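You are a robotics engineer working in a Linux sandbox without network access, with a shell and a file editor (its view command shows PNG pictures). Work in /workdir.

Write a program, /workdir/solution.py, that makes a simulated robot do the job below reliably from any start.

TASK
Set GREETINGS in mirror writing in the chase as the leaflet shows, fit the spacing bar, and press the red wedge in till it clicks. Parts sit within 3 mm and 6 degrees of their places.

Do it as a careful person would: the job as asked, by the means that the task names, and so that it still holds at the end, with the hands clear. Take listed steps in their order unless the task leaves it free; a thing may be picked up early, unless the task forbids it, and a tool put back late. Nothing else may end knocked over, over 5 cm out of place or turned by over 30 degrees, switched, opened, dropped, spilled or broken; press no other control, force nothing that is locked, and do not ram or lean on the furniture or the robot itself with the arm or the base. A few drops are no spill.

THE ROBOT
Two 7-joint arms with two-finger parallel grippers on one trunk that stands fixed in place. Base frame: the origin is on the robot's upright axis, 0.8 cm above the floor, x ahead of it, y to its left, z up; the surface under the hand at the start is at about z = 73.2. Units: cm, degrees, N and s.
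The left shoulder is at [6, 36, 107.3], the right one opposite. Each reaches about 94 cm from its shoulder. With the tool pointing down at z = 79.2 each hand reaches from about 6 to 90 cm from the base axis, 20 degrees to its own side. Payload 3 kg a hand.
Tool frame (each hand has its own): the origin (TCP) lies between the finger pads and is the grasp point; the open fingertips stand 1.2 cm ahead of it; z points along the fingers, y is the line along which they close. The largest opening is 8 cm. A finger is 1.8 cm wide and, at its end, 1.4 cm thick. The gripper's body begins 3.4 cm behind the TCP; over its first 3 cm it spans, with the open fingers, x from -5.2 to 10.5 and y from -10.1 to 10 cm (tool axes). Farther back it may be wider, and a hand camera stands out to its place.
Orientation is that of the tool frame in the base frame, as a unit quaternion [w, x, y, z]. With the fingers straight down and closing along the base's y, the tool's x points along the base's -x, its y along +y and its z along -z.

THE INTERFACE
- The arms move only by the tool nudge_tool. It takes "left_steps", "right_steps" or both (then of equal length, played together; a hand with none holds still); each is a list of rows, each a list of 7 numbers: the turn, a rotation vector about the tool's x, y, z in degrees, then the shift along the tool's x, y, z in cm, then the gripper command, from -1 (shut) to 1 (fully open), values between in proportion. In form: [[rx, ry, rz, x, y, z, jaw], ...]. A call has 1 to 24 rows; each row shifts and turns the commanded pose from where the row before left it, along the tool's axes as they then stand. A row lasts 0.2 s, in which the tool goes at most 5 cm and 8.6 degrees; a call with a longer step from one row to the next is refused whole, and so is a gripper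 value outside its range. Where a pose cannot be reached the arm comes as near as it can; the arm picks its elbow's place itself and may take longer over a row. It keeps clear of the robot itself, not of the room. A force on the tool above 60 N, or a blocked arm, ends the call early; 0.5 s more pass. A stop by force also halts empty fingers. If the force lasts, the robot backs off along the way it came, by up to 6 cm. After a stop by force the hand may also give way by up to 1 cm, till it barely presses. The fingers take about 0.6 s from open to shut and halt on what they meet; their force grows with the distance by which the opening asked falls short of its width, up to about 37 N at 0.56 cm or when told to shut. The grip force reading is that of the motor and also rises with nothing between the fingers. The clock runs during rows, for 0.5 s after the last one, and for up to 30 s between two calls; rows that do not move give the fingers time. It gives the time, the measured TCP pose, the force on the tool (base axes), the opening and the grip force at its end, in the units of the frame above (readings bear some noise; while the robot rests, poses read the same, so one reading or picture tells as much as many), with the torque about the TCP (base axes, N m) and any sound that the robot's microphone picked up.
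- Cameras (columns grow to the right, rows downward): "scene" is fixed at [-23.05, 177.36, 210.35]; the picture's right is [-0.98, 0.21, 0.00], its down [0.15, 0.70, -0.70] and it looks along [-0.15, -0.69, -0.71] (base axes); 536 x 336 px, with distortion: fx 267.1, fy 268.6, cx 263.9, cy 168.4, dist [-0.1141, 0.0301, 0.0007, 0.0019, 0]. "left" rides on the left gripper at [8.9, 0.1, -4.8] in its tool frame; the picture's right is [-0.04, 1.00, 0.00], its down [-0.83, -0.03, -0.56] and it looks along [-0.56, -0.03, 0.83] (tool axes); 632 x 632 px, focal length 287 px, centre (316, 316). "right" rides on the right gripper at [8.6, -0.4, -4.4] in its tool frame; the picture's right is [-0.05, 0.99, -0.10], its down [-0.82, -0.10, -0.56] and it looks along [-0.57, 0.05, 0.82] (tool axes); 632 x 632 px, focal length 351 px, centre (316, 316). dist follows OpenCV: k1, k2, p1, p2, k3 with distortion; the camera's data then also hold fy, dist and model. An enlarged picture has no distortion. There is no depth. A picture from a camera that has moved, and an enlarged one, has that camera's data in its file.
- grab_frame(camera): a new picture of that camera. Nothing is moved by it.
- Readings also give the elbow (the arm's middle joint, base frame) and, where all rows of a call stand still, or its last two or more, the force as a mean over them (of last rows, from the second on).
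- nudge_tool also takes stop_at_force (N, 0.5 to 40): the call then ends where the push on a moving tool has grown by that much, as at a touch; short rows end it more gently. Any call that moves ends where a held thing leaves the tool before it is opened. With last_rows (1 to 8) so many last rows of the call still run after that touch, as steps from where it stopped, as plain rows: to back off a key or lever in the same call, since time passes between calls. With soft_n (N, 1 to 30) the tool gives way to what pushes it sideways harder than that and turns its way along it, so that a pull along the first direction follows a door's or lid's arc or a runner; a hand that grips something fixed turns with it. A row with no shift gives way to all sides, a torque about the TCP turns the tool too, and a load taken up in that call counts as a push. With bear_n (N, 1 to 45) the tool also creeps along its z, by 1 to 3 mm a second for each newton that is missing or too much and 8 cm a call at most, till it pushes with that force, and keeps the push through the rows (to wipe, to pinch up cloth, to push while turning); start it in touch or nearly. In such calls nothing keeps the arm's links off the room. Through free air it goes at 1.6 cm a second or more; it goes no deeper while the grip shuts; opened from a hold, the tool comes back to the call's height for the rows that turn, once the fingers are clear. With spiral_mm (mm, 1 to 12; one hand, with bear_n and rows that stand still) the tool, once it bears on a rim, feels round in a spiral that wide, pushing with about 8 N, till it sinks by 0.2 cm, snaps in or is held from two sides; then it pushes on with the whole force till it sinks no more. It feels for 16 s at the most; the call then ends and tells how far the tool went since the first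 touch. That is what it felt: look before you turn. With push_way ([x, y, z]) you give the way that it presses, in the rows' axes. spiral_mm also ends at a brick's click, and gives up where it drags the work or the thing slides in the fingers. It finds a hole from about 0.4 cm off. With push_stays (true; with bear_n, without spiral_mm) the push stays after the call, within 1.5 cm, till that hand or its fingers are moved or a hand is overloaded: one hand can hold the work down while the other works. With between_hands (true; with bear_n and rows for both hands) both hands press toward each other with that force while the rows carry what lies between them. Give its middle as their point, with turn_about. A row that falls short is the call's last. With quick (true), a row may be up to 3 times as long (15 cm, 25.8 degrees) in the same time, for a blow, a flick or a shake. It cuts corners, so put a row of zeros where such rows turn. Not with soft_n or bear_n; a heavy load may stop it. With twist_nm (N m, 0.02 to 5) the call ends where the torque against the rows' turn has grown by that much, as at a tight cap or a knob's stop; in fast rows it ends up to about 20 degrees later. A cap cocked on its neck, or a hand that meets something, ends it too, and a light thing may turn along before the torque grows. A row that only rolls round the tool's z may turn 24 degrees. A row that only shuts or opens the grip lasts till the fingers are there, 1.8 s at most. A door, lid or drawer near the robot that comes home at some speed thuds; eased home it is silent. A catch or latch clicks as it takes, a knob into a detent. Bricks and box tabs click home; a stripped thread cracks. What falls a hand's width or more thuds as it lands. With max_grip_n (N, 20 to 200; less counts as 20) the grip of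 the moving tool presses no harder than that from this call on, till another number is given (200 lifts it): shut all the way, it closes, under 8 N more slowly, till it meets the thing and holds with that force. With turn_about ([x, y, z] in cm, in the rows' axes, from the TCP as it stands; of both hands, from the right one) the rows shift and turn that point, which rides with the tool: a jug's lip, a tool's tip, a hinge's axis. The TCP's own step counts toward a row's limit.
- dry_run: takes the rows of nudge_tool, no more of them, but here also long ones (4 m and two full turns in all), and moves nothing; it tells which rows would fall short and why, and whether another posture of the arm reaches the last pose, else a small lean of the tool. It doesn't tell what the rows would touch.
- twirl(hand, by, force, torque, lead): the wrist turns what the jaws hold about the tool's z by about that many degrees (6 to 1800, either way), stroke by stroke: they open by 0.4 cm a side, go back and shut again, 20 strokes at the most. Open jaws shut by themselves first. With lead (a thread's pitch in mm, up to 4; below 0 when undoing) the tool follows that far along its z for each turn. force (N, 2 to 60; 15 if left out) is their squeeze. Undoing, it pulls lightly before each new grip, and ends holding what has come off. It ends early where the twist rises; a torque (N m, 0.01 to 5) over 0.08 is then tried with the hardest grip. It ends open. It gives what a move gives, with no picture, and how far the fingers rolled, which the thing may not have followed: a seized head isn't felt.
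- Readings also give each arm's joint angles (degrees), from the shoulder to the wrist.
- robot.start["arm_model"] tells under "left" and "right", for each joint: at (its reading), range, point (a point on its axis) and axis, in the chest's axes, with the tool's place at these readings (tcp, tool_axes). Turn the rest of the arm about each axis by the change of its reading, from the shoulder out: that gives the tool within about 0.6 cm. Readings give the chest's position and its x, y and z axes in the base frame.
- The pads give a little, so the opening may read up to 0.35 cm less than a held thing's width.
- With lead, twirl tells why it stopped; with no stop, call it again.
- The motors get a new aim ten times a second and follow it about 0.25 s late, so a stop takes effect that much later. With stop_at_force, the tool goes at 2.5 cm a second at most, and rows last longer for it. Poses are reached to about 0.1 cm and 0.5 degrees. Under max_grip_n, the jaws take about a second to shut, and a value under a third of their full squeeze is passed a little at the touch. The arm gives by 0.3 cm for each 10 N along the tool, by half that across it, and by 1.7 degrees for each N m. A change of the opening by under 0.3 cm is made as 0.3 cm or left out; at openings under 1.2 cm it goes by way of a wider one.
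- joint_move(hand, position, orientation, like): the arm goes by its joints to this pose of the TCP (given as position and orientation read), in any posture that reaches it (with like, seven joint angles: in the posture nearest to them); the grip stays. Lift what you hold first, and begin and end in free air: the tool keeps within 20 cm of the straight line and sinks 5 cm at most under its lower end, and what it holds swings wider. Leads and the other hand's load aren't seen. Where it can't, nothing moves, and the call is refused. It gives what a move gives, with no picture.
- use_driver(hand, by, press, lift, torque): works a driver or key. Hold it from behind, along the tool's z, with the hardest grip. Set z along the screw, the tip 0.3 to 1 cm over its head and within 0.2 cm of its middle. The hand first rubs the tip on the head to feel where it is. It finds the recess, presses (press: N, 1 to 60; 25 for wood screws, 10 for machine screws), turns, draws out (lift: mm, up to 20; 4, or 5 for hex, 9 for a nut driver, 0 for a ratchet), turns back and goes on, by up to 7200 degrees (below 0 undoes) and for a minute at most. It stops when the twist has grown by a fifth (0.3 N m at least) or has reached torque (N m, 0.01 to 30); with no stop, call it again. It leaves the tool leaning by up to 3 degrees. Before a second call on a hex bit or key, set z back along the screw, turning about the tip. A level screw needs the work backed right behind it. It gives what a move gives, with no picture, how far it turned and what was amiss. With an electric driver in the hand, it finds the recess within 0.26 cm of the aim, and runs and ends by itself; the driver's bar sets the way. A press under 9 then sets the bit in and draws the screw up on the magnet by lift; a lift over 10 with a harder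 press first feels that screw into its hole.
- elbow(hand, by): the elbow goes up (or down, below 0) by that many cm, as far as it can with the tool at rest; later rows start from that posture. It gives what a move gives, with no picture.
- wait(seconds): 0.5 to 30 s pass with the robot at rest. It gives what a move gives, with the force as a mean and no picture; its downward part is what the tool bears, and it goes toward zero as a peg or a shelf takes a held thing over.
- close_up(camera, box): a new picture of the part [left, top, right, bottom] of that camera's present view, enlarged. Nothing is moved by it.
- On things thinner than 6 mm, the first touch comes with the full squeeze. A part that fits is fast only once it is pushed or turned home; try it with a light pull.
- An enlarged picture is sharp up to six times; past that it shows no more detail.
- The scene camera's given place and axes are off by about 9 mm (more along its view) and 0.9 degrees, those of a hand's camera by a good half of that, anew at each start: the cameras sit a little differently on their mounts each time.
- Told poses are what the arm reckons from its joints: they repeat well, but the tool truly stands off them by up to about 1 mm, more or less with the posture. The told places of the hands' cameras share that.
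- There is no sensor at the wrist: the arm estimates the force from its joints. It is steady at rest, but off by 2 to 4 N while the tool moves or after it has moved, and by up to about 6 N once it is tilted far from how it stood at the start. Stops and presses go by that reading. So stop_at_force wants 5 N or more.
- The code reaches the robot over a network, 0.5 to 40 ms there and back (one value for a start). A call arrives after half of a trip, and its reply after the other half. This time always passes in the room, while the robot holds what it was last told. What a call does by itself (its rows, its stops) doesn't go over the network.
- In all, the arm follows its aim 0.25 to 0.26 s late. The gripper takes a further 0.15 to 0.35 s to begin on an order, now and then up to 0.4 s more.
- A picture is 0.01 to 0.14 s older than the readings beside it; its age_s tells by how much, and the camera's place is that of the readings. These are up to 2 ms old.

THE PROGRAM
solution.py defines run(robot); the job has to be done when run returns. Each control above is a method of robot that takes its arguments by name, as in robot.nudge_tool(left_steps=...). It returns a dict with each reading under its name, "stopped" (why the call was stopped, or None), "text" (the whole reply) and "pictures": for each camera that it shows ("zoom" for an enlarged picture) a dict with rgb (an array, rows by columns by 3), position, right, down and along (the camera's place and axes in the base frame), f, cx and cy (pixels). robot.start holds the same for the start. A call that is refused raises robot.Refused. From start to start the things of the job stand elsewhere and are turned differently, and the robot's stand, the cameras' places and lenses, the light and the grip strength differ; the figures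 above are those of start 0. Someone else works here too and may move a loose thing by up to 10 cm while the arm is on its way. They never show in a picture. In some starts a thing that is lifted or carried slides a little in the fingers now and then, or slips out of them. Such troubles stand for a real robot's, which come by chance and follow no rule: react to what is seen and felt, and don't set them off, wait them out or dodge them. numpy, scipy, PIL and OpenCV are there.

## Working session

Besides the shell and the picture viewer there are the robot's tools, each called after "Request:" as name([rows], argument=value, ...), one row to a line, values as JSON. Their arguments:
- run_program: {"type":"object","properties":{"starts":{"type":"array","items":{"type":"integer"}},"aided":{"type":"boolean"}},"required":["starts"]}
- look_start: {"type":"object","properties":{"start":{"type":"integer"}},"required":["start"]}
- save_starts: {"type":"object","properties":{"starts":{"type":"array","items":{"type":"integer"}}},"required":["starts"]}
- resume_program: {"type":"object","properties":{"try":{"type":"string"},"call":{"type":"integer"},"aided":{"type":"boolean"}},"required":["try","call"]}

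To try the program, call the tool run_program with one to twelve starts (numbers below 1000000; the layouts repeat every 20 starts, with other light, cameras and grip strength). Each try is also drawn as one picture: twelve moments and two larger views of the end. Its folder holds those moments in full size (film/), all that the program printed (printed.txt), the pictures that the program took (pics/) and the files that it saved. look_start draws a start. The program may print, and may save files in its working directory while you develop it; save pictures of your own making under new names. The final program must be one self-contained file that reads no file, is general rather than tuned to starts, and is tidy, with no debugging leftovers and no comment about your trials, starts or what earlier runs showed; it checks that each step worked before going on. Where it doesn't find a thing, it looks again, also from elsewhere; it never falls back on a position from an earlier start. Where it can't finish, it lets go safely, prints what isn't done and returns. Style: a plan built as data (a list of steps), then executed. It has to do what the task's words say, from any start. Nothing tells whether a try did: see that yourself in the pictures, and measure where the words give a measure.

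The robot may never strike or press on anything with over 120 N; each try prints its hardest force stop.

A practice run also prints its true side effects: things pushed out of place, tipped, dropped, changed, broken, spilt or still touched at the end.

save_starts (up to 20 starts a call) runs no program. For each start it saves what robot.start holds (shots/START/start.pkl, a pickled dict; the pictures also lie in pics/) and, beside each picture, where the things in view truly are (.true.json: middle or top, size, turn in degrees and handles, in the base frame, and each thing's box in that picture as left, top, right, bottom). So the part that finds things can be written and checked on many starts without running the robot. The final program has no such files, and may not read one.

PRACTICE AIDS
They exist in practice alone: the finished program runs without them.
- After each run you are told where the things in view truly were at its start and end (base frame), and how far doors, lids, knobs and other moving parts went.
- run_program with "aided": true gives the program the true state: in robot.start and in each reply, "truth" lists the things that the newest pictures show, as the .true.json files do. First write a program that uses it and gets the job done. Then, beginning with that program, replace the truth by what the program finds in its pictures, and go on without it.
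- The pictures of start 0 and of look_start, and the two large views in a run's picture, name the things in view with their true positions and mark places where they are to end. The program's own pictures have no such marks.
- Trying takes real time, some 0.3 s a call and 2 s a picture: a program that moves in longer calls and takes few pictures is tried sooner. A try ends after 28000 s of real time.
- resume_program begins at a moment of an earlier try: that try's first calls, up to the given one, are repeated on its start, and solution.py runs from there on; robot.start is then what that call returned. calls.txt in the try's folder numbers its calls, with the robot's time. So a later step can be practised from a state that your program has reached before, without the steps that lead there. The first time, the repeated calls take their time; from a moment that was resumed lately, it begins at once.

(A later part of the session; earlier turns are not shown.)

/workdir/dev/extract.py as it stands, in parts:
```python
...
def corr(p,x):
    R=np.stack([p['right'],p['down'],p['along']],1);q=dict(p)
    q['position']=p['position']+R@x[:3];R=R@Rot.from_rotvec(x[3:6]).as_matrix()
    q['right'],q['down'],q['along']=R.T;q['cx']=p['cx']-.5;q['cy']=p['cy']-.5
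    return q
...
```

View /workdir/out/a.jpg

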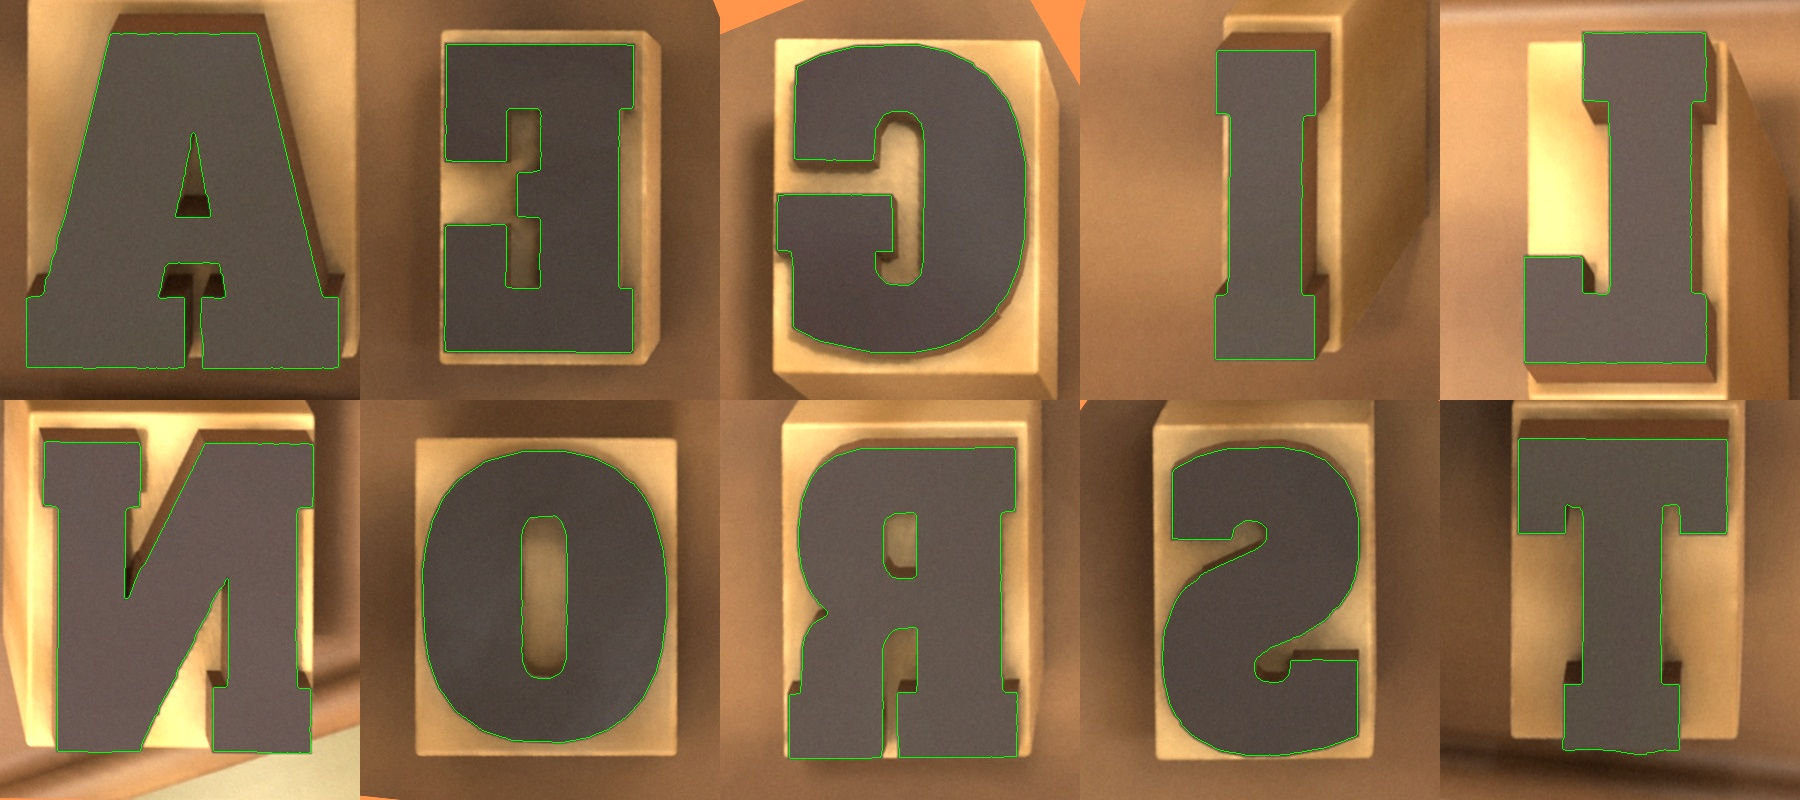

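```bash
cd /workdir; cat > dev/poly.py <<'E'
import sys; sys.path.insert(0,'dev')
from base import *
out,x=pickle.load(open('dev/masks.pkl','rb'))
W=dict(G=2.7,R=2.5,E=2.1,T=2.3,I=1.2,N=2.9,S=2.2,O=2.8,L=1.9,A=3.1)
for n,(el,m,im) in sorted(out.items()):
    g=cv2.GaussianBlur(np.log(im[...,0]+5),(0,0),1)
    best=[]
    for a in np.arange(-1.5,1.5,.05):
        r=cv2.warpAffine(g,cv2.getRotationMatrix2D((270,270),a,1),(541,541),flags=cv2.INTER_CUBIC)[85:455,110:430]
        best.append(((np.diff(r.mean(0))**2).sum()+(np.diff(r.mean(1))**2).sum(),a))
    a=max(best)[1]
    mm=cv2.warpAffine(cv2.GaussianBlur(m.astype(np.float32),(0,0),.7),cv2.getRotationMatrix2D((270,270),a,1)*4,(2164,2164))>.5
    cs=sorted(cv2.findContours(mm.astype(np.uint8),cv2.RETR_LIST,cv2.CHAIN_APPROX_NONE)[0],key=lambda c:-cv2.contourArea(c))
    lo,hi=cs[0][:,0].min(0),cs[0][:,0].max(0)
    print(n,round(a,2),end=' ')
    for c in cs:
        if cv2.contourArea(c)<2000: continue
        v=cv2.approxPolyDP(c,5.5,True)[:,0]
        v=(v-(lo+hi)/2)/(hi-lo)*[W[n]*100-20,310]
        print(' '.join(f'{a:.0f},{b:.0f}' for a,b in v),end=' ; ')
    print()
D=pickle.load(open('dev/geo11.pkl','rb'))
ims=[]
for k,s,t,p in D:
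    if k=='chase': ims.append(cv2.resize((255*(p['rgb'][::-1,::-1,::-1]/255.)**.7).astype(np.uint8),(420,420)))
cv2.imwrite('out/a.jpg',np.vstack([np.hstack(ims[i:i+3]) for i in (0,3,6)]))
E
python3 dev/poly.py
```

```text
A 0.1 144,-154 19,-155 18,-152 19,-131 16,-117 17,-90 19,-89 35,-90 40,-87 38,-70 34,-59 25,-57 -12,-58 -16,-61 -22,-88 1,-89 2,-90 1,-154 -91,-155 -145,-152 -145,-90 -140,-87 -132,-87 -128,-83 -127,-72 -123,-63 -116,-34 -108,-11 -66,154 68,155 70,153 128,-82 132,-89 144,-89 145,-91 ; -5,-15 26,-14 24,3 21,7 15,49 11,62 8,58 8,48 ; 
E -0.25 93,-154 -94,-153 -94,-30 -92,-28 -35,-26 -32,-29 -33,-88 -26,-90 1,-89 1,-22 -1,-20 -22,-17 -22,23 -20,26 0,28 2,43 0,87 -2,90 -30,90 -33,87 -33,38 -34,36 -93,37 -95,90 -93,154 87,155 94,153 95,94 93,90 83,90 81,88 81,-88 82,-90 95,-91 95,-152 ; 
G -0.4 -80,-144 -105,-132 -108,-129 -108,-72 -111,-55 -125,-52 -124,3 -107,4 -11,4 -9,-10 -8,-52 -25,-54 -26,-70 -22,-78 -15,-85 7,-87 19,-77 22,-64 22,58 19,76 11,85 4,88 -11,88 -19,83 -26,71 -28,40 -31,38 -108,40 -108,112 -106,132 -84,144 -48,153 17,155 45,149 71,137 75,132 87,124 107,98 115,79 124,38 124,-39 119,-65 107,-96 99,-105 95,-113 78,-131 59,-142 40,-149 15,-155 -30,-155 ; 
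I -0.35 -48,-155 -49,-153 -50,-94 -48,-91 -41,-90 -38,-88 -36,-73 -36,84 -37,90 -50,92 -50,152 -48,154 48,155 50,91 38,88 37,84 37,-79 39,-90 48,-90 50,-92 50,-153 49,-155 ; 
L 0.15 83,-154 -44,-155 -84,-154 -85,-151 -84,-55 -34,-54 -30,-57 -29,-88 -9,-90 -5,-82 -5,57 -7,89 -28,91 -30,93 -30,152 -28,155 79,155 84,153 84,91 73,90 71,87 70,-13 71,-87 82,-90 84,-95 84,-146 ; 
N -0.3 -119,-154 -120,86 -122,89 -133,91 -135,93 -134,154 -119,155 -41,155 -39,153 -39,91 -49,89 -52,85 -53,1 -51,-1 -49,1 -40,25 -21,57 27,154 133,153 135,138 134,91 122,90 118,84 118,-32 120,-88 133,-91 133,-154 131,-155 38,-154 36,-152 36,-91 37,-89 48,-89 50,-80 49,18 36,-1 32,-13 18,-37 17,-43 0,-72 -2,-81 -17,-108 -19,-114 -34,-144 -36,-153 -66,-155 ; 
O 0.0 21,-155 -35,-153 -69,-140 -93,-123 -113,-96 -126,-55 -129,-21 -130,30 -124,66 -112,97 -107,107 -91,125 -65,143 -24,155 23,155 51,149 76,137 96,120 110,100 115,90 127,49 130,23 130,-23 126,-55 119,-79 106,-107 86,-128 68,-141 48,-150 ; -7,-86 6,-86 15,-82 19,-78 23,-66 23,63 18,80 11,86 -15,84 -20,78 -24,66 -23,-70 -18,-81 ; 
R 0.3 -113,-155 -115,-153 -114,-92 -103,-88 -99,-34 -92,-22 -76,-11 -76,-8 -85,-0 -96,17 -104,48 -105,77 -101,101 -89,128 -83,136 -68,147 -42,155 112,155 114,151 114,95 113,92 101,89 99,86 100,-87 103,-89 113,-89 115,-92 113,-154 -4,-154 -6,-132 -6,-90 12,-89 14,-81 14,-27 13,-25 -10,-28 -14,-32 -20,-45 -21,-147 -23,-154 -33,-155 ; -10,26 9,25 14,28 14,87 11,90 -8,89 -15,85 -18,81 -19,40 ; 
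S 0.5 93,-137 62,-148 18,-155 -16,-155 -44,-148 -64,-138 -81,-123 -93,-101 -98,-81 -100,-57 -98,-28 -85,3 -76,15 -65,21 -60,28 -5,52 3,58 6,63 6,74 2,78 -9,81 -14,81 -23,76 -30,62 -88,64 -88,130 -82,136 -62,146 -31,154 25,155 46,151 66,142 87,121 96,102 100,83 100,41 92,13 81,-4 64,-21 39,-36 9,-47 -3,-56 -6,-61 -6,-70 -4,-75 2,-80 17,-81 21,-80 27,-75 31,-59 97,-60 97,-133 ; 
T -0.3 57,-151 43,-150 26,-153 24,-155 13,-155 -6,-151 -55,-152 -59,-149 -58,-138 -58,-86 -41,-86 -40,-84 -40,77 -43,86 -55,89 -58,61 -104,62 -105,152 -103,155 104,154 105,85 103,62 58,62 56,88 49,90 40,87 38,16 40,-83 43,-86 58,-87 58,-149 ; 
```

View /workdir/out/a.jpg

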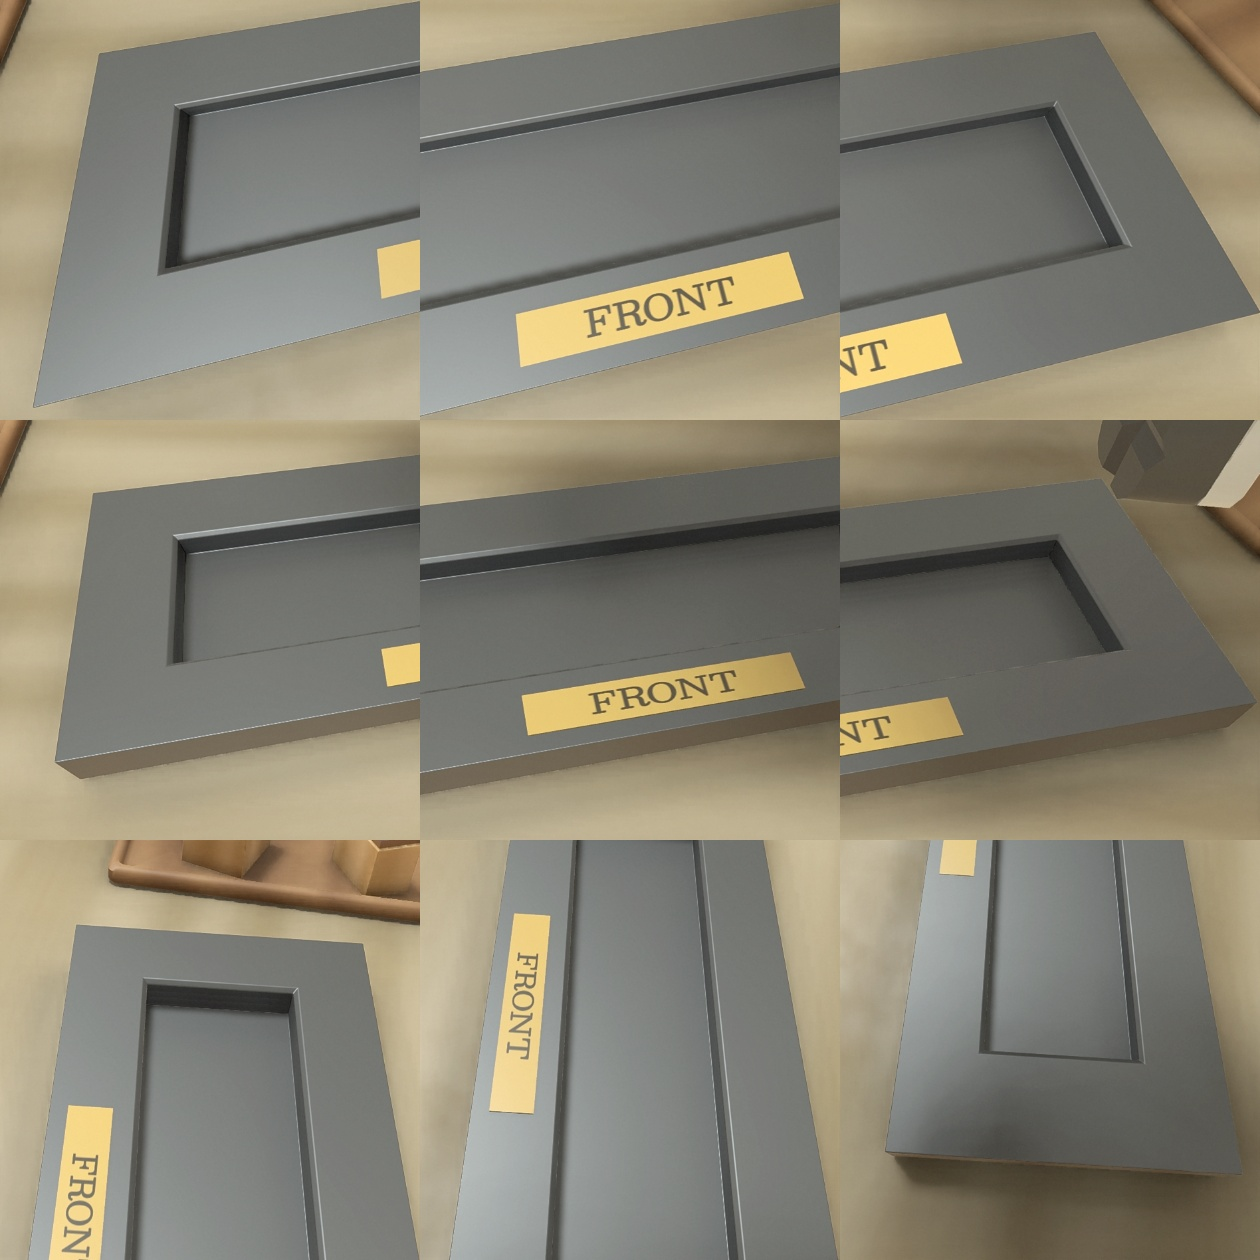

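```bash
cd /workdir; mkdir -p src; cat > src/1_shapes.py <<'E'
"""Sets GREETINGS in mirror writing in the chase, fits the spacing bar and presses the wedge home.

Lengths are in cm, angles in degrees, poses are 4 x 4 matrices in the base frame. A part's own frame lies in
the middle of its top face, with x along the line of type, y toward the head of the letters and z up.
"""
import itertools
from dataclasses import dataclass, replace

import cv2
import numpy as np
from scipy import fft, ndimage
from scipy.spatial.transform import Rotation

WORD = "GREETINGS"
UP = np.array([0.0, 0.0, 1.0])


# ---------------------------------------------------------------- geometry

def shift(x=0.0, y=0.0, z=0.0):
    pose = np.eye(4)
    pose[:3, 3] = x, y, z
    return pose


def turn(x=0.0, y=0.0, z=0.0):
    pose = np.eye(4)
    pose[:3, :3] = cv2.Rodrigues(np.radians([x, y, z]))[0]
    return pose


def frame(axes, origin):
    left, _, right = np.linalg.svd(axes)
    pose = shift(*origin)
    pose[:3, :3] = left @ right
    return pose


def inverse(pose):
    return np.linalg.inv(pose)


def apply(pose, points):
    return np.asarray(points, float) @ pose[:3, :3].T + pose[:3, 3]


def unit(vectors):
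    return vectors / np.linalg.norm(vectors, axis=-1, keepdims=True)


def rotation_of(pose):
    return Rotation.from_matrix(pose[:3, :3]).as_rotvec(degrees=True)


def yaw_of(pose):
    return np.degrees(np.arctan2(pose[1, 0], pose[0, 0]))


def tilt_of(pose):
    return np.degrees(np.arccos(np.clip(pose[2, 2], -1, 1)))


def raised(pose, height):
    return shift(z=height) @ pose


def apart(first, second):
    """The distance and the angle between two poses."""
    step = inverse(first) @ second
    return np.linalg.norm(step[:3, 3]), np.linalg.norm(rotation_of(step))


@dataclass
class Box:
    pose: np.ndarray
    half: np.ndarray

    @classmethod
    def spanning(cls, pose, corner, opposite):
        corner, opposite = np.array(corner, float), np.array(opposite, float)
        return cls(pose @ shift(*(corner + opposite) / 2), abs(opposite - corner) / 2)

    def distance(self, points):
        """Signed distance of points from the box, below zero inside it."""
        over = abs(apply(inverse(self.pose), points)) - self.half
        return np.linalg.norm(np.maximum(over, 0), axis=-1) + np.minimum(over.max(-1), 0)

    def hides(self, eye, points):
        """Which points the box covers for a camera at eye."""
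        inward = inverse(self.pose)
        eye = apply(inward, eye)
        rays = apply(inward, points) - eye + 1e-9
        first, second = (-self.half - eye) / rays, (self.half - eye) / rays
        enter, leave = np.minimum(first, second).max(-1), np.maximum(first, second).min(-1)
        return (enter < leave) & (enter < 1) & (leave > 0)

    def skin(self, spacing):
        """Points all over the box's faces."""
        ticks = [np.linspace(-1, 1, int(np.ceil(2 * half / spacing)) + 1) for half in self.half]
        grid = np.stack(np.meshgrid(*ticks), -1).reshape(-1, 3)
        return apply(self.pose, grid[abs(grid).max(1) == 1] * self.half)


# ---------------------------------------------------------------- shapes of the parts, at nominal size

BLOCK_DEPTH, BLOCK_HEIGHT, RELIEF = 3.4, 2.35, 0.25
POCKET = np.array([22.6, 5.4, 1.0])

# Block width and the mirrored face's outlines in tenths of a millimetre, with the ink on the left.
TYPEFACE = {
    "A": (3.1, "145,-155 145,-89 130,-89 69,155 -66,155 -130,-89 -145,-89 -145,-155 2,-155 2,-89 -23,-89 -16,-58 "
               "34,-58 41,-89 18,-89 18,-155", "-7,-15 10,62 26,-15"),
    "E": (2.1, "95,-155 95,-90 81,-90 81,90 95,90 95,155 -95,155 -95,37 -33,37 -33,90 1,90 1,26 -22,26 -22,-19 "
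               "1,-19 1,-90 -33,-90 -33,-27 -95,-27 -95,-155"),
    "G": (2.7, "-30,-155 15,-155 40,-150 60,-142 78,-131 95,-114 107,-96 119,-65 125,-30 125,30 116,77 107,98 "
               "88,124 71,137 45,149 17,155 -20,155 -48,153 -84,144 -108,132 -108,39 -27,39 -26,71 -19,83 -11,88 "
               "4,88 12,85 19,76 22,58 22,-64 19,-77 7,-87 -14,-86 -22,-78 -26,-68 -26,-54 -9,-54 -9,4 -125,4 "
               "-125,-54 -109,-54 -109,-131 -80,-144"),
    "I": (1.2, "50,-155 50,-90 37,-90 37,90 50,90 50,155 -50,155 -50,90 -37,90 -37,-90 -50,-90 -50,-155"),
    "L": (1.9, "85,-155 85,-90 71,-90 71,90 85,90 85,155 -30,155 -30,90 -5,90 -5,-90 -30,-90 -30,-54 -85,-54 "
               "-85,-155"),
    "N": (2.9, "-37,-155 50,22 50,-90 36,-90 36,-155 134,-155 134,-90 119,-90 119,90 134,90 134,155 27,155 -52,-3 "
               "-52,90 -38,90 -38,155 -135,155 -135,90 -120,90 -120,-155"),
    "O": (2.8, "22,-155 49,-149 69,-141 92,-124 112,-97 126,-55 130,-22 130,22 126,55 112,97 92,124 69,141 49,149 "
               "22,155 -22,155 -49,149 -69,141 -92,124 -112,97 -126,55 -130,22 -130,-22 -126,-55 -112,-97 -92,-124 "
               "-69,-141 -49,-149 -22,-155",
          "-18,-80 -23,-66 -23,66 -18,80 -8,86 8,86 18,80 23,66 23,-66 18,-80 8,-86 -8,-86"),
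    "R": (2.5, "-21,-155 -21,-47 -15,-32 -6,-26 14,-25 14,-90 -6,-90 -6,-155 114,-155 114,-90 100,-90 100,90 114,90 "
               "114,155 -42,155 -68,147 -83,136 -94,119 -101,101 -105,77 -104,48 -96,17 -85,0 -74,-9 -92,-22 "
               "-99,-36 -102,-90 -115,-90 -115,-155", "-19,40 -19,79 -14,86 -6,90 14,90 14,25 -6,25 -14,29"),
    "S": (2.2, "98,-135 98,-59 31,-59 28,-73 19,-81 3,-81 -5,-73 -6,-61 -2,-55 9,-47 39,-36 64,-21 81,-4 92,13 "
               "100,41 100,83 96,102 87,121 66,142 46,151 25,155 -31,154 -62,146 -88,134 -88,62 -30,62 -24,75 "
               "-12,82 2,78 7,69 3,58 -6,51 -58,28 -76,14 -86,1 -98,-28 -100,-57 -98,-81 -93,-101 -81,-123 -64,-138 "
               "-44,-148 -16,-155 18,-155 62,-148"),
    "T": (2.3, "58,-155 58,-90 40,-90 40,90 57,90 57,61 105,61 105,155 -105,155 -105,61 -57,61 -57,90 -40,90 "
               "-40,-90 -58,-90 -58,-155"),
}

# Mixes of log red, green and blue that rise on leaving a face, whatever the light's colour.
WARMTH = np.array([1.0, 0.3, -1.0], np.float32)
WARM_HUE = np.array([1.0, 0.1, -1.0], np.float32)
NOT_MAHOGANY = np.array([-1.0, 2.4, -1.0], np.float32)
NOT_RED = np.array([-0.7, 1.0, -0.3], np.float32)


class Shape:
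    """A part's size, and the outline on its top face as evenly spaced points with their outward normals."""

    def __init__(self, size, loops, tone, spacing):
        self.size, self.tone, self.spacing = np.array(size, float), tone, spacing
        points, normals = [], []
        for loop in loops:
            for start, end in zip(loop, np.roll(loop, -1, 0)):
                count = max(1, round(np.linalg.norm(end - start) / spacing))
                along = unit(end - start)
                points += [(*(start + (end - start) * (k + 0.5) / count), 0) for k in range(count)]
                normals += [(along[1], -along[0], 0)] * count
        self.points, self.normals = np.array(points), np.array(normals)


def rectangle(width, depth, y=0.0):
    return np.array([[1, -1], [1, 1], [-1, 1], [-1, -1]]) * [width / 2, depth / 2] + [0, y]


def letter_shape(width, *outlines):
    loops = [np.array([corner.split(",") for corner in outline.split()], float) / 100 for outline in outlines]
    return Shape((width, BLOCK_DEPTH, BLOCK_HEIGHT), loops, WARMTH, 0.12)


SHAPES = {letter: letter_shape(*face) for letter, face in TYPEFACE.items()}
SHAPES["chase"] = Shape((29.0, 11.0, 1.8), [rectangle(29.0, 11.0), rectangle(9.0, 1.5, -4.3)[::-1]], WARM_HUE, 0.3)
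SHAPES["bar"] = Shape((22.45, 1.8, 2.0), [rectangle(22.45, 1.8)], NOT_MAHOGANY, 0.2)
SHAPES["wedge"] = Shape((1.6, 3.2, 2.1), [rectangle(1.6, 3.2)], NOT_RED, 0.12)


@dataclass(eq=False)
class Part:
    kind: str
    pose: np.ndarray
    scale: float = 1.0

    @property
    def shape(self):
        return SHAPES[self.kind]

    @property
    def size(self):
        return self.shape.size * self.scale

    @property
    def place(self):
        return self.pose[:3, 3]

    @property
    def box(self):
        return Box(self.pose @ shift(z=-self.size[2] / 2), self.size / 2)

    @property
    def outline(self):
        return apply(self.pose, self.shape.points * self.scale)


E
cat > src/2_vision.py <<'E'
# ---------------------------------------------------------------- vision

class View:
    """A picture in log colours, with its camera's pose and the boxes that block its sight."""

    def __init__(self, picture, mount, blockers=()):
        axes = np.stack([picture["right"], picture["down"], picture["along"]], 1)
        self.told = frame(axes, picture["position"])
        self.pose = self.told @ mount
        self.focal = picture["f"]
        self.centre = np.array([picture["cx"], picture["cy"]]) - 0.5
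        self.image = np.log(np.asarray(picture["rgb"], np.float32) + 6)
        self.blockers = list(blockers)

    @property
    def eye(self):
        return self.pose[:3, 3]

    def pixels(self, points):
        local = apply(inverse(self.pose), points)
        return self.centre + self.focal * local[..., :2] / np.maximum(local[..., 2:], 1e-3)

    def pixel_size(self, point):
        return abs(apply(inverse(self.pose), point)[2]) / self.focal

    def colours(self, points):
        """The colours at a two-dimensional array of points."""
        at = np.clip(self.pixels(points), -1, 1e4).astype(np.float32)
        return cv2.remap(self.image, at, None, cv2.INTER_LINEAR, borderMode=cv2.BORDER_REPLICATE)

    def sees(self, points, blockers=()):
        at = self.pixels(points)
        seen = ((at > 2) & (at < np.array(self.image.shape[1::-1]) - 3)).all(-1)
        for box in (*self.blockers, *blockers):
            seen &= ~box.hides(self.eye, points)
        return seen


@dataclass
class Sighting:
    """A part fitted to one view: the outline points that lie on an edge, each with its plane of sight."""
    part: Part
    view: View
    points: np.ndarray
    planes: np.ndarray
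    match: float
    visible: float

    @property
    def merit(self):
        """Length of outline found, less a penalty for what should show and does not."""
        return (self.match - 0.55) * self.visible * len(self.part.shape.points) * self.part.shape.spacing


def nearest_edges(view, part, reach, blockers):
    """For each visible outline point: its index, the way across the line of sight, and the edge's offset and step."""
    index = np.flatnonzero(view.sees(part.outline, blockers))
    if len(index) < 8:
        return None
    points = part.outline[index]
    outward = part.shape.normals[index] @ part.pose[:3, :3].T
    along = np.cross(part.pose[:3, 2], outward)
    across = unit(np.cross(along, points - view.eye))
    across *= np.sign((across * outward).sum(1))[:, None]
    blur = max(0.8 * view.pixel_size(part.place), reach / 7)
    step = blur / 2
    offsets = np.arange(-int(reach / step) - 5, int(reach / step) + 6) * step
    lines = points[:, None] + offsets[:, None] * across[:, None]
    colours = np.mean([view.colours(lines + k * part.shape.spacing * along[:, None])
                       for k in np.linspace(-0.4, 0.4, 5)], 0)
    slopes = ndimage.gaussian_filter1d(colours, 2, axis=1, order=1, mode="nearest") * 5
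    response = slopes @ part.shape.tone
    if part.kind in ("bar", "wedge"):
        flank_shows = ((view.eye - points) * outward).sum(1) > 0
        response[flank_shows] = np.linalg.norm(slopes[flank_shows], axis=-1)
    best = 4 + (response * np.exp(-0.5 * (offsets / reach) ** 2))[:, 4:-4].argmax(1)
    before, peak, after = (response[np.arange(len(index)), best + k] for k in (-1, 0, 1))
    between = np.clip(0.5 * (after - before) / np.maximum(2 * peak - before - after, 1e-6), -1, 1)
    return index, across, offsets[best] + between * step, np.where((peak >= before) & (peak >= after), peak, 0)


def fit(view, guess, reach, slide=1.0, lift=0.0, lean=0.0, grow=0.0, blockers=()):
    """Lays a part's outline on the picture's edges; slide, lift, lean and grow tell how unsure the guess is."""
    part = replace(guess)
    stiffness = 1 / np.maximum([slide, slide, lift, *np.radians([lean, lean, 10]), grow], 1e-6)
    fine = max(1.2 * view.pixel_size(part.place), 0.025)
    total = np.zeros(7)
    for reach in (reach, *np.geomspace(max(reach, 2 * fine), 2 * fine, 5), 2 * fine):
        edges = nearest_edges(view, part, reach, blockers)
        if edges is None:
            return Sighting(part, view, np.zeros((0, 3)), np.zeros((0, 3)), 0.0, 0.0)
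        index, across, offset, strength = edges
        points = part.outline[index]
        lever = points - part.place
        slopes = np.column_stack([across, np.cross(lever, across), (lever * across).sum(1)])
        clear = np.clip(strength / 0.04 - 0.5, 0, 1)
        change = np.zeros(7)
        for width in (1.0, 0.5, 0.3, 0.3):
            weight = clear / (1 + ((offset - slopes @ change) / (width * reach)) ** 2) ** 2 / (2 * reach) ** 2
            change = np.linalg.solve(slopes.T * weight @ slopes + np.diag(stiffness ** 2),
                                     slopes.T @ (weight * offset) - stiffness ** 2 * total)
        total += change
        part.pose = shift(*part.place + change[:3]) @ turn(*np.degrees(change[3:6])) @ shift(*-part.place) @ part.pose
        part.scale *= 1 + change[6]
    hits = clear * np.exp(-0.5 * ((offset - slopes @ change) / fine) ** 2)
    rays = unit(points + offset[:, None] * across - view.eye)
    planes = unit(across - rays * (across * rays).sum(1, keepdims=True)) @ view.pose[:3, :3]
    good = hits > 0.5
    return Sighting(part, view, part.shape.points[index[good]], planes[good], hits.mean(),
                    len(index) / len(part.shape.points))


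def level_grid(centre, radius, cell):
    ticks = np.arange(-round(radius / cell), round(radius / cell)) * cell
    x, y = np.meshgrid(ticks, ticks, indexing="ij")
    return centre + np.stack([x, y, np.zeros_like(x)], -1)


def candidates(view, kinds, centre, radius, scale, cell, least):
    """Upright parts of these kinds, with their tops level with centre, whose outlines roughly match the view."""
    first = SHAPES[kinds[0]]
    grid = level_grid(centre, radius, cell)
    corners = [np.array([x, y, 0]) * cell / 4 for x in (-1, 1) for y in (-1, 1)]
    # A part of one colour covers its footprint at every height, which strips the flanks off its silhouette.
    depths = (0, 0.7, 1.4) if kinds[0] in ("bar", "wedge") else (0,)
    tone = np.max([ndimage.gaussian_filter(np.mean([view.colours(grid + corner - depth * UP) @ first.tone
                                                    for corner in corners], 0), 0.6) for depth in depths], 0)
    field = (ndimage.sobel(tone, 0) + 1j * ndimage.sobel(tone, 1)) / 8
    field *= view.sees(grid) / np.hypot(abs(field), 0.06)
    extent = np.linalg.norm(first.size[:2]) / 2 / cell
    side = fft.next_fast_len(len(grid) + int(extent))
    spectrum = fft.fft2(field.astype(np.complex64), (side, side))
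    yaws = np.linspace(0, 360, int(4.5 * extent), endpoint=False)
    found = []
    for kind in kinds:
        points, normals = (xy[:, 0] + 1j * xy[:, 1] for xy in (SHAPES[kind].points, SHAPES[kind].normals))
        best, best_yaw = np.zeros((2, len(grid), len(grid)))
        for yaw in yaws:
            spin = np.exp(1j * np.radians(yaw))
            at = np.round(points * spin * scale / cell)
            stencil = np.zeros((side, side), np.complex64)
            np.add.at(stencil, (at.real.astype(int), at.imag.astype(int)), normals * spin / len(at))
            score = fft.ifft2(spectrum * fft.fft2(stencil).conj()).real[:len(grid), :len(grid)]
            best_yaw[score > best] = yaw
            best = np.maximum(best, score)
        for i, j in np.argwhere((best > least) & (best == ndimage.maximum_filter(best, int(extent / 2)))):
            found.append((best[i, j], Part(kind, shift(*grid[i, j]) @ turn(z=best_yaw[i, j]), scale)))
    return sorted(found, key=lambda entry: -entry[0])


def adjust(tracks):
    """Solves for a camera's mounting error and for level parts, each given by its sightings from several poses."""
    mount = np.eye(4)
    parts = [replace(track[0].part, pose=shift(*track[0].part.place) @ turn(z=yaw_of(track[0].part.pose)))
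             for track in tracks]
    stiffness = np.concatenate([[0.2] * 3, [10.0] * 3, [1e-3] * 5 * len(parts)])
    for width in (5, 5, 1, 0.3, 0.1, 0.06, 0.06, 0.06):
        slopes, misses = [], []
        for number, (part, track) in enumerate(zip(parts, tracks)):
            for sighting in track:
                camera = sighting.view.told @ mount
                lever = sighting.points * part.scale @ part.pose[:3, :3].T
                local = apply(inverse(camera), part.place + lever)
                planes = sighting.planes @ camera[:3, :3].T
                rows = np.zeros((len(local), len(stiffness)))
                rows[:, :6] = -np.column_stack([sighting.planes, np.cross(local, sighting.planes)])
                rows[:, 6 + 5 * number:11 + 5 * number] = np.column_stack(
                    [planes, np.cross(lever, planes)[:, 2], (lever * planes).sum(1)])
                slopes.append(rows)
                misses.append((local * sighting.planes).sum(1))
        slopes, misses = np.vstack(slopes), np.concatenate(misses)
        weight = 1 / (1 + (misses / width) ** 2) ** 2
        drift = np.concatenate([mount[:3, 3], np.radians(rotation_of(mount)), np.zeros(5 * len(parts))])
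        change = -np.linalg.solve(slopes.T * weight @ slopes + np.diag(stiffness ** 2),
                                  slopes.T @ (weight * misses) + stiffness ** 2 * drift)
        mount = mount @ shift(*change[:3]) @ turn(*np.degrees(change[3:6]))
        for part, own in zip(parts, change[6:].reshape(-1, 5)):
            part.pose = shift(*own[:3]) @ part.pose @ turn(z=np.degrees(own[3]))
            part.scale *= 1 + own[4]
    return mount, parts, np.median(abs(misses))


E
cat > dev/lib.py <<'E'
import glob,pickle,sys,time
exec(compile(''.join(open(f).read() for f in sorted(glob.glob('/workdir/src/[0-9]_*.py'))),'src','exec'))
np.set_printoptions(precision=3,suppress=True,linewidth=170)
E
cat > dev/chasegeo.py <<'E'
exec(open('dev/lib.py').read())
D=pickle.load(open('dev/geo11.pkl','rb'))
V=[View(p,np.eye(4)) for k,s,t,p in D if k=='chase']
F=[View(p,np.eye(4)) for k,s,t,p in D if k=='frame' and s=='right'][:3]
tr=[]
for i,v in enumerate(F):
    t=time.time();c=candidates(v,['chase'],np.array([65,-10,76.]),30,1.0,.5,.3);print(time.time()-t,[(round(s,2),p.place,yaw_of(p.pose)) for s,p in c[:2]])
    s=fit(v,c[0][1],.8,lift=2,lean=2);print(s.match,s.visible,s.part.place,yaw_of(s.part.pose),tilt_of(s.part.pose));tr.append(s)
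    for z in V[3*i:3*i+3]:
        q=fit(z,s.part,.2,slide=.1,lift=.1,lean=.3);print('  ',round(q.match,2),round(q.visible,2),q.part.place,yaw_of(q.part.pose));tr.append(q)
m,(p,),e=adjust([tr]);print(m[:3,3],rotation_of(m),p.place,yaw_of(p.pose),p.scale,e)
ims=[]
for v,cx in zip(V[:3],(-11.5,0,11.5)):
    v.pose=v.told@m
    X,Y=np.meshgrid(np.arange(cx-5,cx+5,1/60),np.arange(6,-6,-1/60))
    P=np.stack([X,Y,0*X],-1)*p.scale
    im=np.exp(v.colours(apply(p.pose,P)));ims.append(np.clip(im*1.5,0,255).astype(np.uint8)[...,::-1])
def prof(v,axis,lo,hi,a,b,z=0):
    u=np.arange(lo,hi,.005);w=np.linspace(a,b,60)
    U,W=np.meshgrid(u,w);P=np.stack([U,W,0*U+z] if axis==0 else [W,U,0*U+z],-1)*p.scale
    c=v.colours(apply(p.pose,P)).mean(0);g=ndimage.gaussian_filter1d(c,3,axis=0,order=1);n=np.linalg.norm(g,axis=1)
    k=np.flatnonzero((n==ndimage.maximum_filter1d(n,7))&(n>.006))
    print('xy'[axis],'eye',apply(inverse(p.pose),v.eye)/p.scale,[(round(u[i],3).item(),int(g[i,1]*1000)) for i in k])
for v in V: v.pose=v.told@m
for i in (0,3,6): prof(V[i],0,-15,-10,-2,2)
for i in (2,5,8): prof(V[i],0,10,15,-2,2)
for i in (1,4,7): prof(V[i],1,-6,6,3,4.2);prof(V[i],0,-5,5,-5,-4.85)
E
python3 dev/chasegeo.py
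```

```text
0.04212450981140137 [(np.float64(0.85), array([64.5, -5.5, 76. ]), np.float64(-75.10791366906479))]
0.6726041493052153 1.0 [64.582 -5.536 76.274] -75.02607916229917 0.3302645543304509
   0.8 0.38 [64.589 -5.548 76.303] -75.06988693009588
   0.58 0.51 [64.586 -5.545 76.304] -75.04678403301685
   0.62 0.43 [64.585 -5.548 76.299] -75.0536458200251
0.04503440856933594 [(np.float64(0.81), array([64.5, -5.5, 76. ]), np.float64(-75.10791366906479)), (np.float64(0.32), array([69.5,  9. , 76. ]), np.float64(10.359712230215827))]
0.7008039280204105 1.0 [64.564 -5.613 76.358] -75.22437671450592 0.3589264550863212
   0.72 0.38 [64.573 -5.61  76.388] -75.22840063238715
   0.44 0.51 [64.57  -5.615 76.387] -75.29189010772022
   0.66 0.44 [64.575 -5.606 76.362] -75.24250751058585
0.04314708709716797 [(np.float64(0.82), array([63.5, -4.5, 76. ]), np.float64(-75.10791366906479))]
0.6609025950741743 1.0 [63.666 -4.507 76.35 ] -75.00141159036927 0.5573838891309049
   0.64 0.55 [63.667 -4.452 76.377] -75.09617898038293
   0.62 0.58 [63.681 -4.503 76.369] -75.08606262365657
   0.88 0.4 [63.674 -4.501 76.365] -75.02770121308399
[ 0.241 -0.6   -0.437] [ 0.369 -0.003 -0.652] [63.68  -5.419 76.358] -74.55293991053631 0.9972448162913603 0.008887549984894605
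x eye [-2.072 -5.423 20.358] [(-14.52, -54), (-11.445, -43), (-11.23, -66), (-11.145, -5), (-10.92, -6), (-10.86, 43), (-10.755, 23)]
x eye [ -4.511 -14.018  18.427] [(-14.54, -61), (-11.46, -25), (-11.26, -56), (-11.06, 3), (-11.0, -11), (-10.95, 56), (-10.835, 10)]
x eye [15.473 -2.78  18.393] [(-14.68, 4), (-14.61, -45), (-14.535, 3), (-11.595, 20), (-11.515, -35), (-11.175, -43), (-10.83, 6), (-10.485, 6), (-10.15, 5), (-10.04, 44)]
x eye [-2.072 -5.423 20.358] [(10.665, 34), (10.72, -87), (10.775, 5), (10.875, 4), (10.98, 3), (11.09, 3), (11.14, -4), (11.245, 58), (11.45, 21), (11.51, -28), (14.53, 47), (14.585, -3)]
x eye [ -4.511 -14.018  18.427] [(10.515, -32), (10.665, 3), (10.78, 3), (10.895, 3), (11.19, 57), (11.34, -4), (11.4, 3), (11.455, 4), (14.495, 13), (14.545, -8)]
x eye [15.473 -2.78  18.393] [(11.315, -61), (11.42, 52), (14.485, -17), (14.585, -29), (14.65, 3), (14.835, 3)]
y eye [-2.072 -5.423 20.358] [(-5.505, -39), (-5.475, 10), (-4.91, 84), (-3.485, -86), (-2.805, -44), (-2.69, 5), (-2.53, 9), (-2.485, 10), (2.24, 14), (2.295, -83), (2.355, 3), (2.62, 65), (2.795, 33), (2.85, -21), (5.51, 45), (5.565, -3)]
x eye [-2.072 -5.423 20.358] [(-4.49, 17), (4.585, -32)]
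y eye [ -4.511 -14.018  18.427] [(-5.49, 37), (-5.445, -5), (-4.905, -16), (-4.865, 98), (-3.44, -66), (-2.805, -10), (-2.76, 8), (1.29, -3), (1.615, -4), (1.705, -5), (1.775, -16), (1.84, -32), (2.545, 50), (2.835, 26), (5.505, 19), (5.56, -7)]
x eye [ -4.511 -14.018  18.427] [(-4.49, 3), (-4.46, -1), (-4.105, -2), (-4.07, 3), (-4.01, 3), (-3.97, -3), (-3.855, -2), (-3.75, -3), (-3.62, -3), (-3.5, -4), (-2.89, -2), (-2.73, 3), (-2.52, -2), (-2.4, -3), (-2.36, 3), (-2.28, -4), (-2.235, 4), (-2.135, -3), (-1.9, -2), (-1.86, 3), (-1.785, -3), (-1.745, 4), (-1.62, 2), (-1.495, 3), (-1.395, -2), (-1.27, -4), (-1.025, -4), (-0.875, 4), (-0.745, 5), (-0.615, 3), (-0.575, -3), (-0.485, 4), (0.055, -4), (0.145, 4), (0.185, -3), (0.275, 4), (0.41, 4), (0.5, -4), (0.54, 4), (0.635, -4), (0.855, 2), (0.885, -3), (1.04, 3), (1.08, -2), (1.175, 5), (1.265, -2), (1.31, 5), (1.345, -4), (1.44, 3), (1.67, -3), (1.77, 2), (1.855, -2), (1.92, -3), (1.955, 3), (2.05, -2), (2.09, 4), (2.22, 3), (2.255, -1), (2.315, -3), (2.355, 6), (2.395, -3), (2.45, -2), (2.49, 6), (2.59, -3), (2.78, -3), (2.845, -3), (2.885, 4), (2.965, -3), (3.01, 4), (3.145, 5), (3.185, -2), (3.28, 4), (3.32, -4), (3.38, -3), (3.42, 3), (3.55, 4), (3.655, -2), (3.945, 3), (4.08, 5), (4.12, -3), (4.22, 4), (4.26, -3), (4.355, 4), (4.455, -2), (4.495, 3), (4.555, 2), (4.59, -6)]
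y eye [15.473 -2.78  18.393] [(-5.52, -15), (-5.485, 39), (-4.925, 34), (-3.5, -44), (-2.82, -77), (-2.675, 6), (-2.635, -22), (-2.505, 26), (2.345, 36), (2.39, -90), (2.445, 3), (2.605, -5), (2.655, 45), (2.805, 69), (2.86, -58), (5.485, -8), (5.525, 47)]
x eye [15.473 -2.78  18.393] [(-4.68, 17), (4.415, -37), (4.46, 25)]
```

```bash
cd /workdir; sed -i 's/rectangle(9.0, 1.5, -4.3)/rectangle(9.0, 1.4, -4.2)/' src/1_shapes.py; sed -i 's/prof(V\[i\],0,-5,5,-5,-4.85)/prof(V[i],0,-5,5,-4.8,-4.7)/; s/(n>.006)/(n>.02)/' dev/chasegeo.py; python3 dev/chasegeo.py | grep -v '^  '
```

```text
0.04455375671386719 [(np.float64(0.85), array([64.5, -5.5, 76. ]), np.float64(-75.10791366906479))]
0.7481123466736862 1.0 [64.58  -5.536 76.277] -75.02782451398521 0.3085265418363059
0.04413795471191406 [(np.float64(0.82), array([64.5, -5.5, 76. ]), np.float64(-75.10791366906479)), (np.float64(0.32), array([69.,  9., 76.]), np.float64(10.359712230215827))]
0.7789887170499046 1.0 [64.559 -5.612 76.358] -75.23840949588188 0.40624397266943957
0.04405999183654785 [(np.float64(0.83), array([63.5, -4.5, 76. ]), np.float64(-75.10791366906479))]
0.7477217490158264 1.0 [63.662 -4.512 76.366] -74.97016458786862 0.596369741749211
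[ 0.243 -0.601 -0.441] [ 0.365 -0.004 -0.661] [63.679 -5.419 76.361] -74.54488255442669 0.9973395389569546 0.009477792515622863
x eye [-2.076 -5.424 20.355] [(-14.52, -54), (-14.48, 9), (-11.445, -43), (-11.23, -66), (-10.86, 43), (-10.755, 23)]
x eye [ -4.515 -14.017  18.425] [(-14.54, -61), (-11.46, -25), (-11.26, -56), (-11.005, -11), (-10.955, 56)]
x eye [15.474 -2.783 18.391] [(-14.61, -45), (-11.595, 20), (-11.515, -35), (-11.175, -43), (-10.04, 44)]
x eye [-2.076 -5.424 20.355] [(10.665, 34), (10.715, -87), (11.245, 58), (11.45, 21), (11.505, -28), (14.53, 47)]
x eye [ -4.515 -14.017  18.425] [(10.51, -32), (11.185, 57), (14.495, 13), (14.54, -8)]
x eye [15.474 -2.783 18.391] [(11.315, -61), (11.42, 52), (14.485, -17), (14.585, -29)]
y eye [-2.076 -5.424 20.355] [(-5.505, -39), (-5.475, 10), (-4.91, 84), (-3.485, -86), (-2.805, -44), (2.24, 14), (2.295, -83), (2.62, 64), (2.795, 33), (2.85, -21), (5.51, 45)]
x eye [-2.076 -5.424 20.355] [(-4.49, 47), (4.585, -83)]
y eye [ -4.515 -14.017  18.425] [(-5.49, 37), (-4.905, -16), (-4.865, 98), (-3.44, -66), (1.78, -16), (1.84, -32), (2.545, 50), (2.835, 26), (5.505, 19)]
x eye [ -4.515 -14.017  18.425] [(-4.495, 87), (4.585, -68)]
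y eye [15.474 -2.783 18.391] [(-5.52, -14), (-5.485, 39), (-4.925, 34), (-3.5, -44), (-2.82, -77), (-2.635, -21), (-2.505, 26), (2.345, 36), (2.39, -91), (2.65, 44), (2.805, 69), (2.855, -58), (5.485, -7), (5.525, 47)]
x eye [15.474 -2.783 18.391] [(-4.675, 45), (4.42, -85), (4.46, 37)]
```

```bash
cd /workdir; python3 - <<'E'
s=open('dev/chasegeo.py').read()
s=s.replace("m,(p,),e=adjust([tr]);","""for h in (0,.06,.08,.1,.12,.14,.1):
    for q in tr: q.points[(abs(q.points[:,0])<5)&(abs(q.points[:,1])<5.2),2]=h
    m,(p,),e=adjust([tr]);print(h,e,p.scale)
""")
open('dev/chasegeo.py','w').write(s)
E
python3 dev/chasegeo.py | grep -v '^  ' | tail -20
```

```text
0 0.009477792515622863 0.9973395389569546
0.06 0.010040952076816101 0.9977030393392793
0.08 0.010334468264129537 0.9977481062240939
0.1 0.010515324563744488 0.997742918352932
0.12 0.010753934302808188 0.9976972552525705
0.14 0.010869509409281886 0.9976291402067725
0.1 0.010515324563744488 0.997742918352932
[ 0.249 -0.598 -0.437] [ 0.384 -0.015 -0.665] [63.679 -5.42  76.347] -74.54192623526939 0.997742918352932 0.010515324563744488
x eye [-2.081 -5.416 20.359] [(-14.525, -54), (-14.485, 8), (-11.445, -43), (-11.23, -66), (-10.865, 43), (-10.76, 23)]
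x eye [ -4.52  -14.006  18.43 ] [(-14.54, -61), (-11.46, -25), (-11.265, -56), (-11.005, -12), (-10.955, 56)]
x eye [15.462 -2.789 18.396] [(-14.61, -45), (-11.595, 20), (-11.515, -35), (-11.175, -43), (-10.04, 44)]
x eye [-2.081 -5.416 20.359] [(10.665, 34), (10.715, -87), (11.245, 58), (11.45, 21), (11.505, -28), (14.53, 47)]
x eye [ -4.52  -14.006  18.43 ] [(10.51, -32), (11.185, 57), (14.495, 13), (14.54, -8)]
x eye [15.462 -2.789 18.396] [(11.31, -61), (11.415, 52), (14.48, -17), (14.575, -29)]
y eye [-2.081 -5.416 20.359] [(-5.505, -39), (-5.475, 10), (-4.91, 84), (-3.485, -86), (-2.805, -44), (2.24, 14), (2.295, -83), (2.62, 65), (2.795, 33), (2.85, -21), (5.51, 45)]
x eye [-2.081 -5.416 20.359] [(-4.49, 47), (4.585, -83)]
y eye [ -4.52  -14.006  18.43 ] [(-5.485, 37), (-4.9, -16), (-4.86, 98), (-3.435, -66), (1.78, -16), (1.845, -32), (2.55, 50), (2.84, 26), (5.51, 19)]
x eye [ -4.52  -14.006  18.43 ] [(-4.495, 87), (4.58, -68)]
y eye [15.462 -2.789 18.396] [(-5.52, -14), (-5.485, 39), (-4.925, 34), (-3.5, -44), (-2.82, -78), (-2.64, -21), (-2.505, 26), (2.345, 36), (2.39, -90), (2.65, 45), (2.805, 69), (2.855, -58), (5.485, -8), (5.525, 47)]
x eye [15.462 -2.789 18.396] [(-4.675, 45), (4.41, -86), (4.45, 36)]
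```

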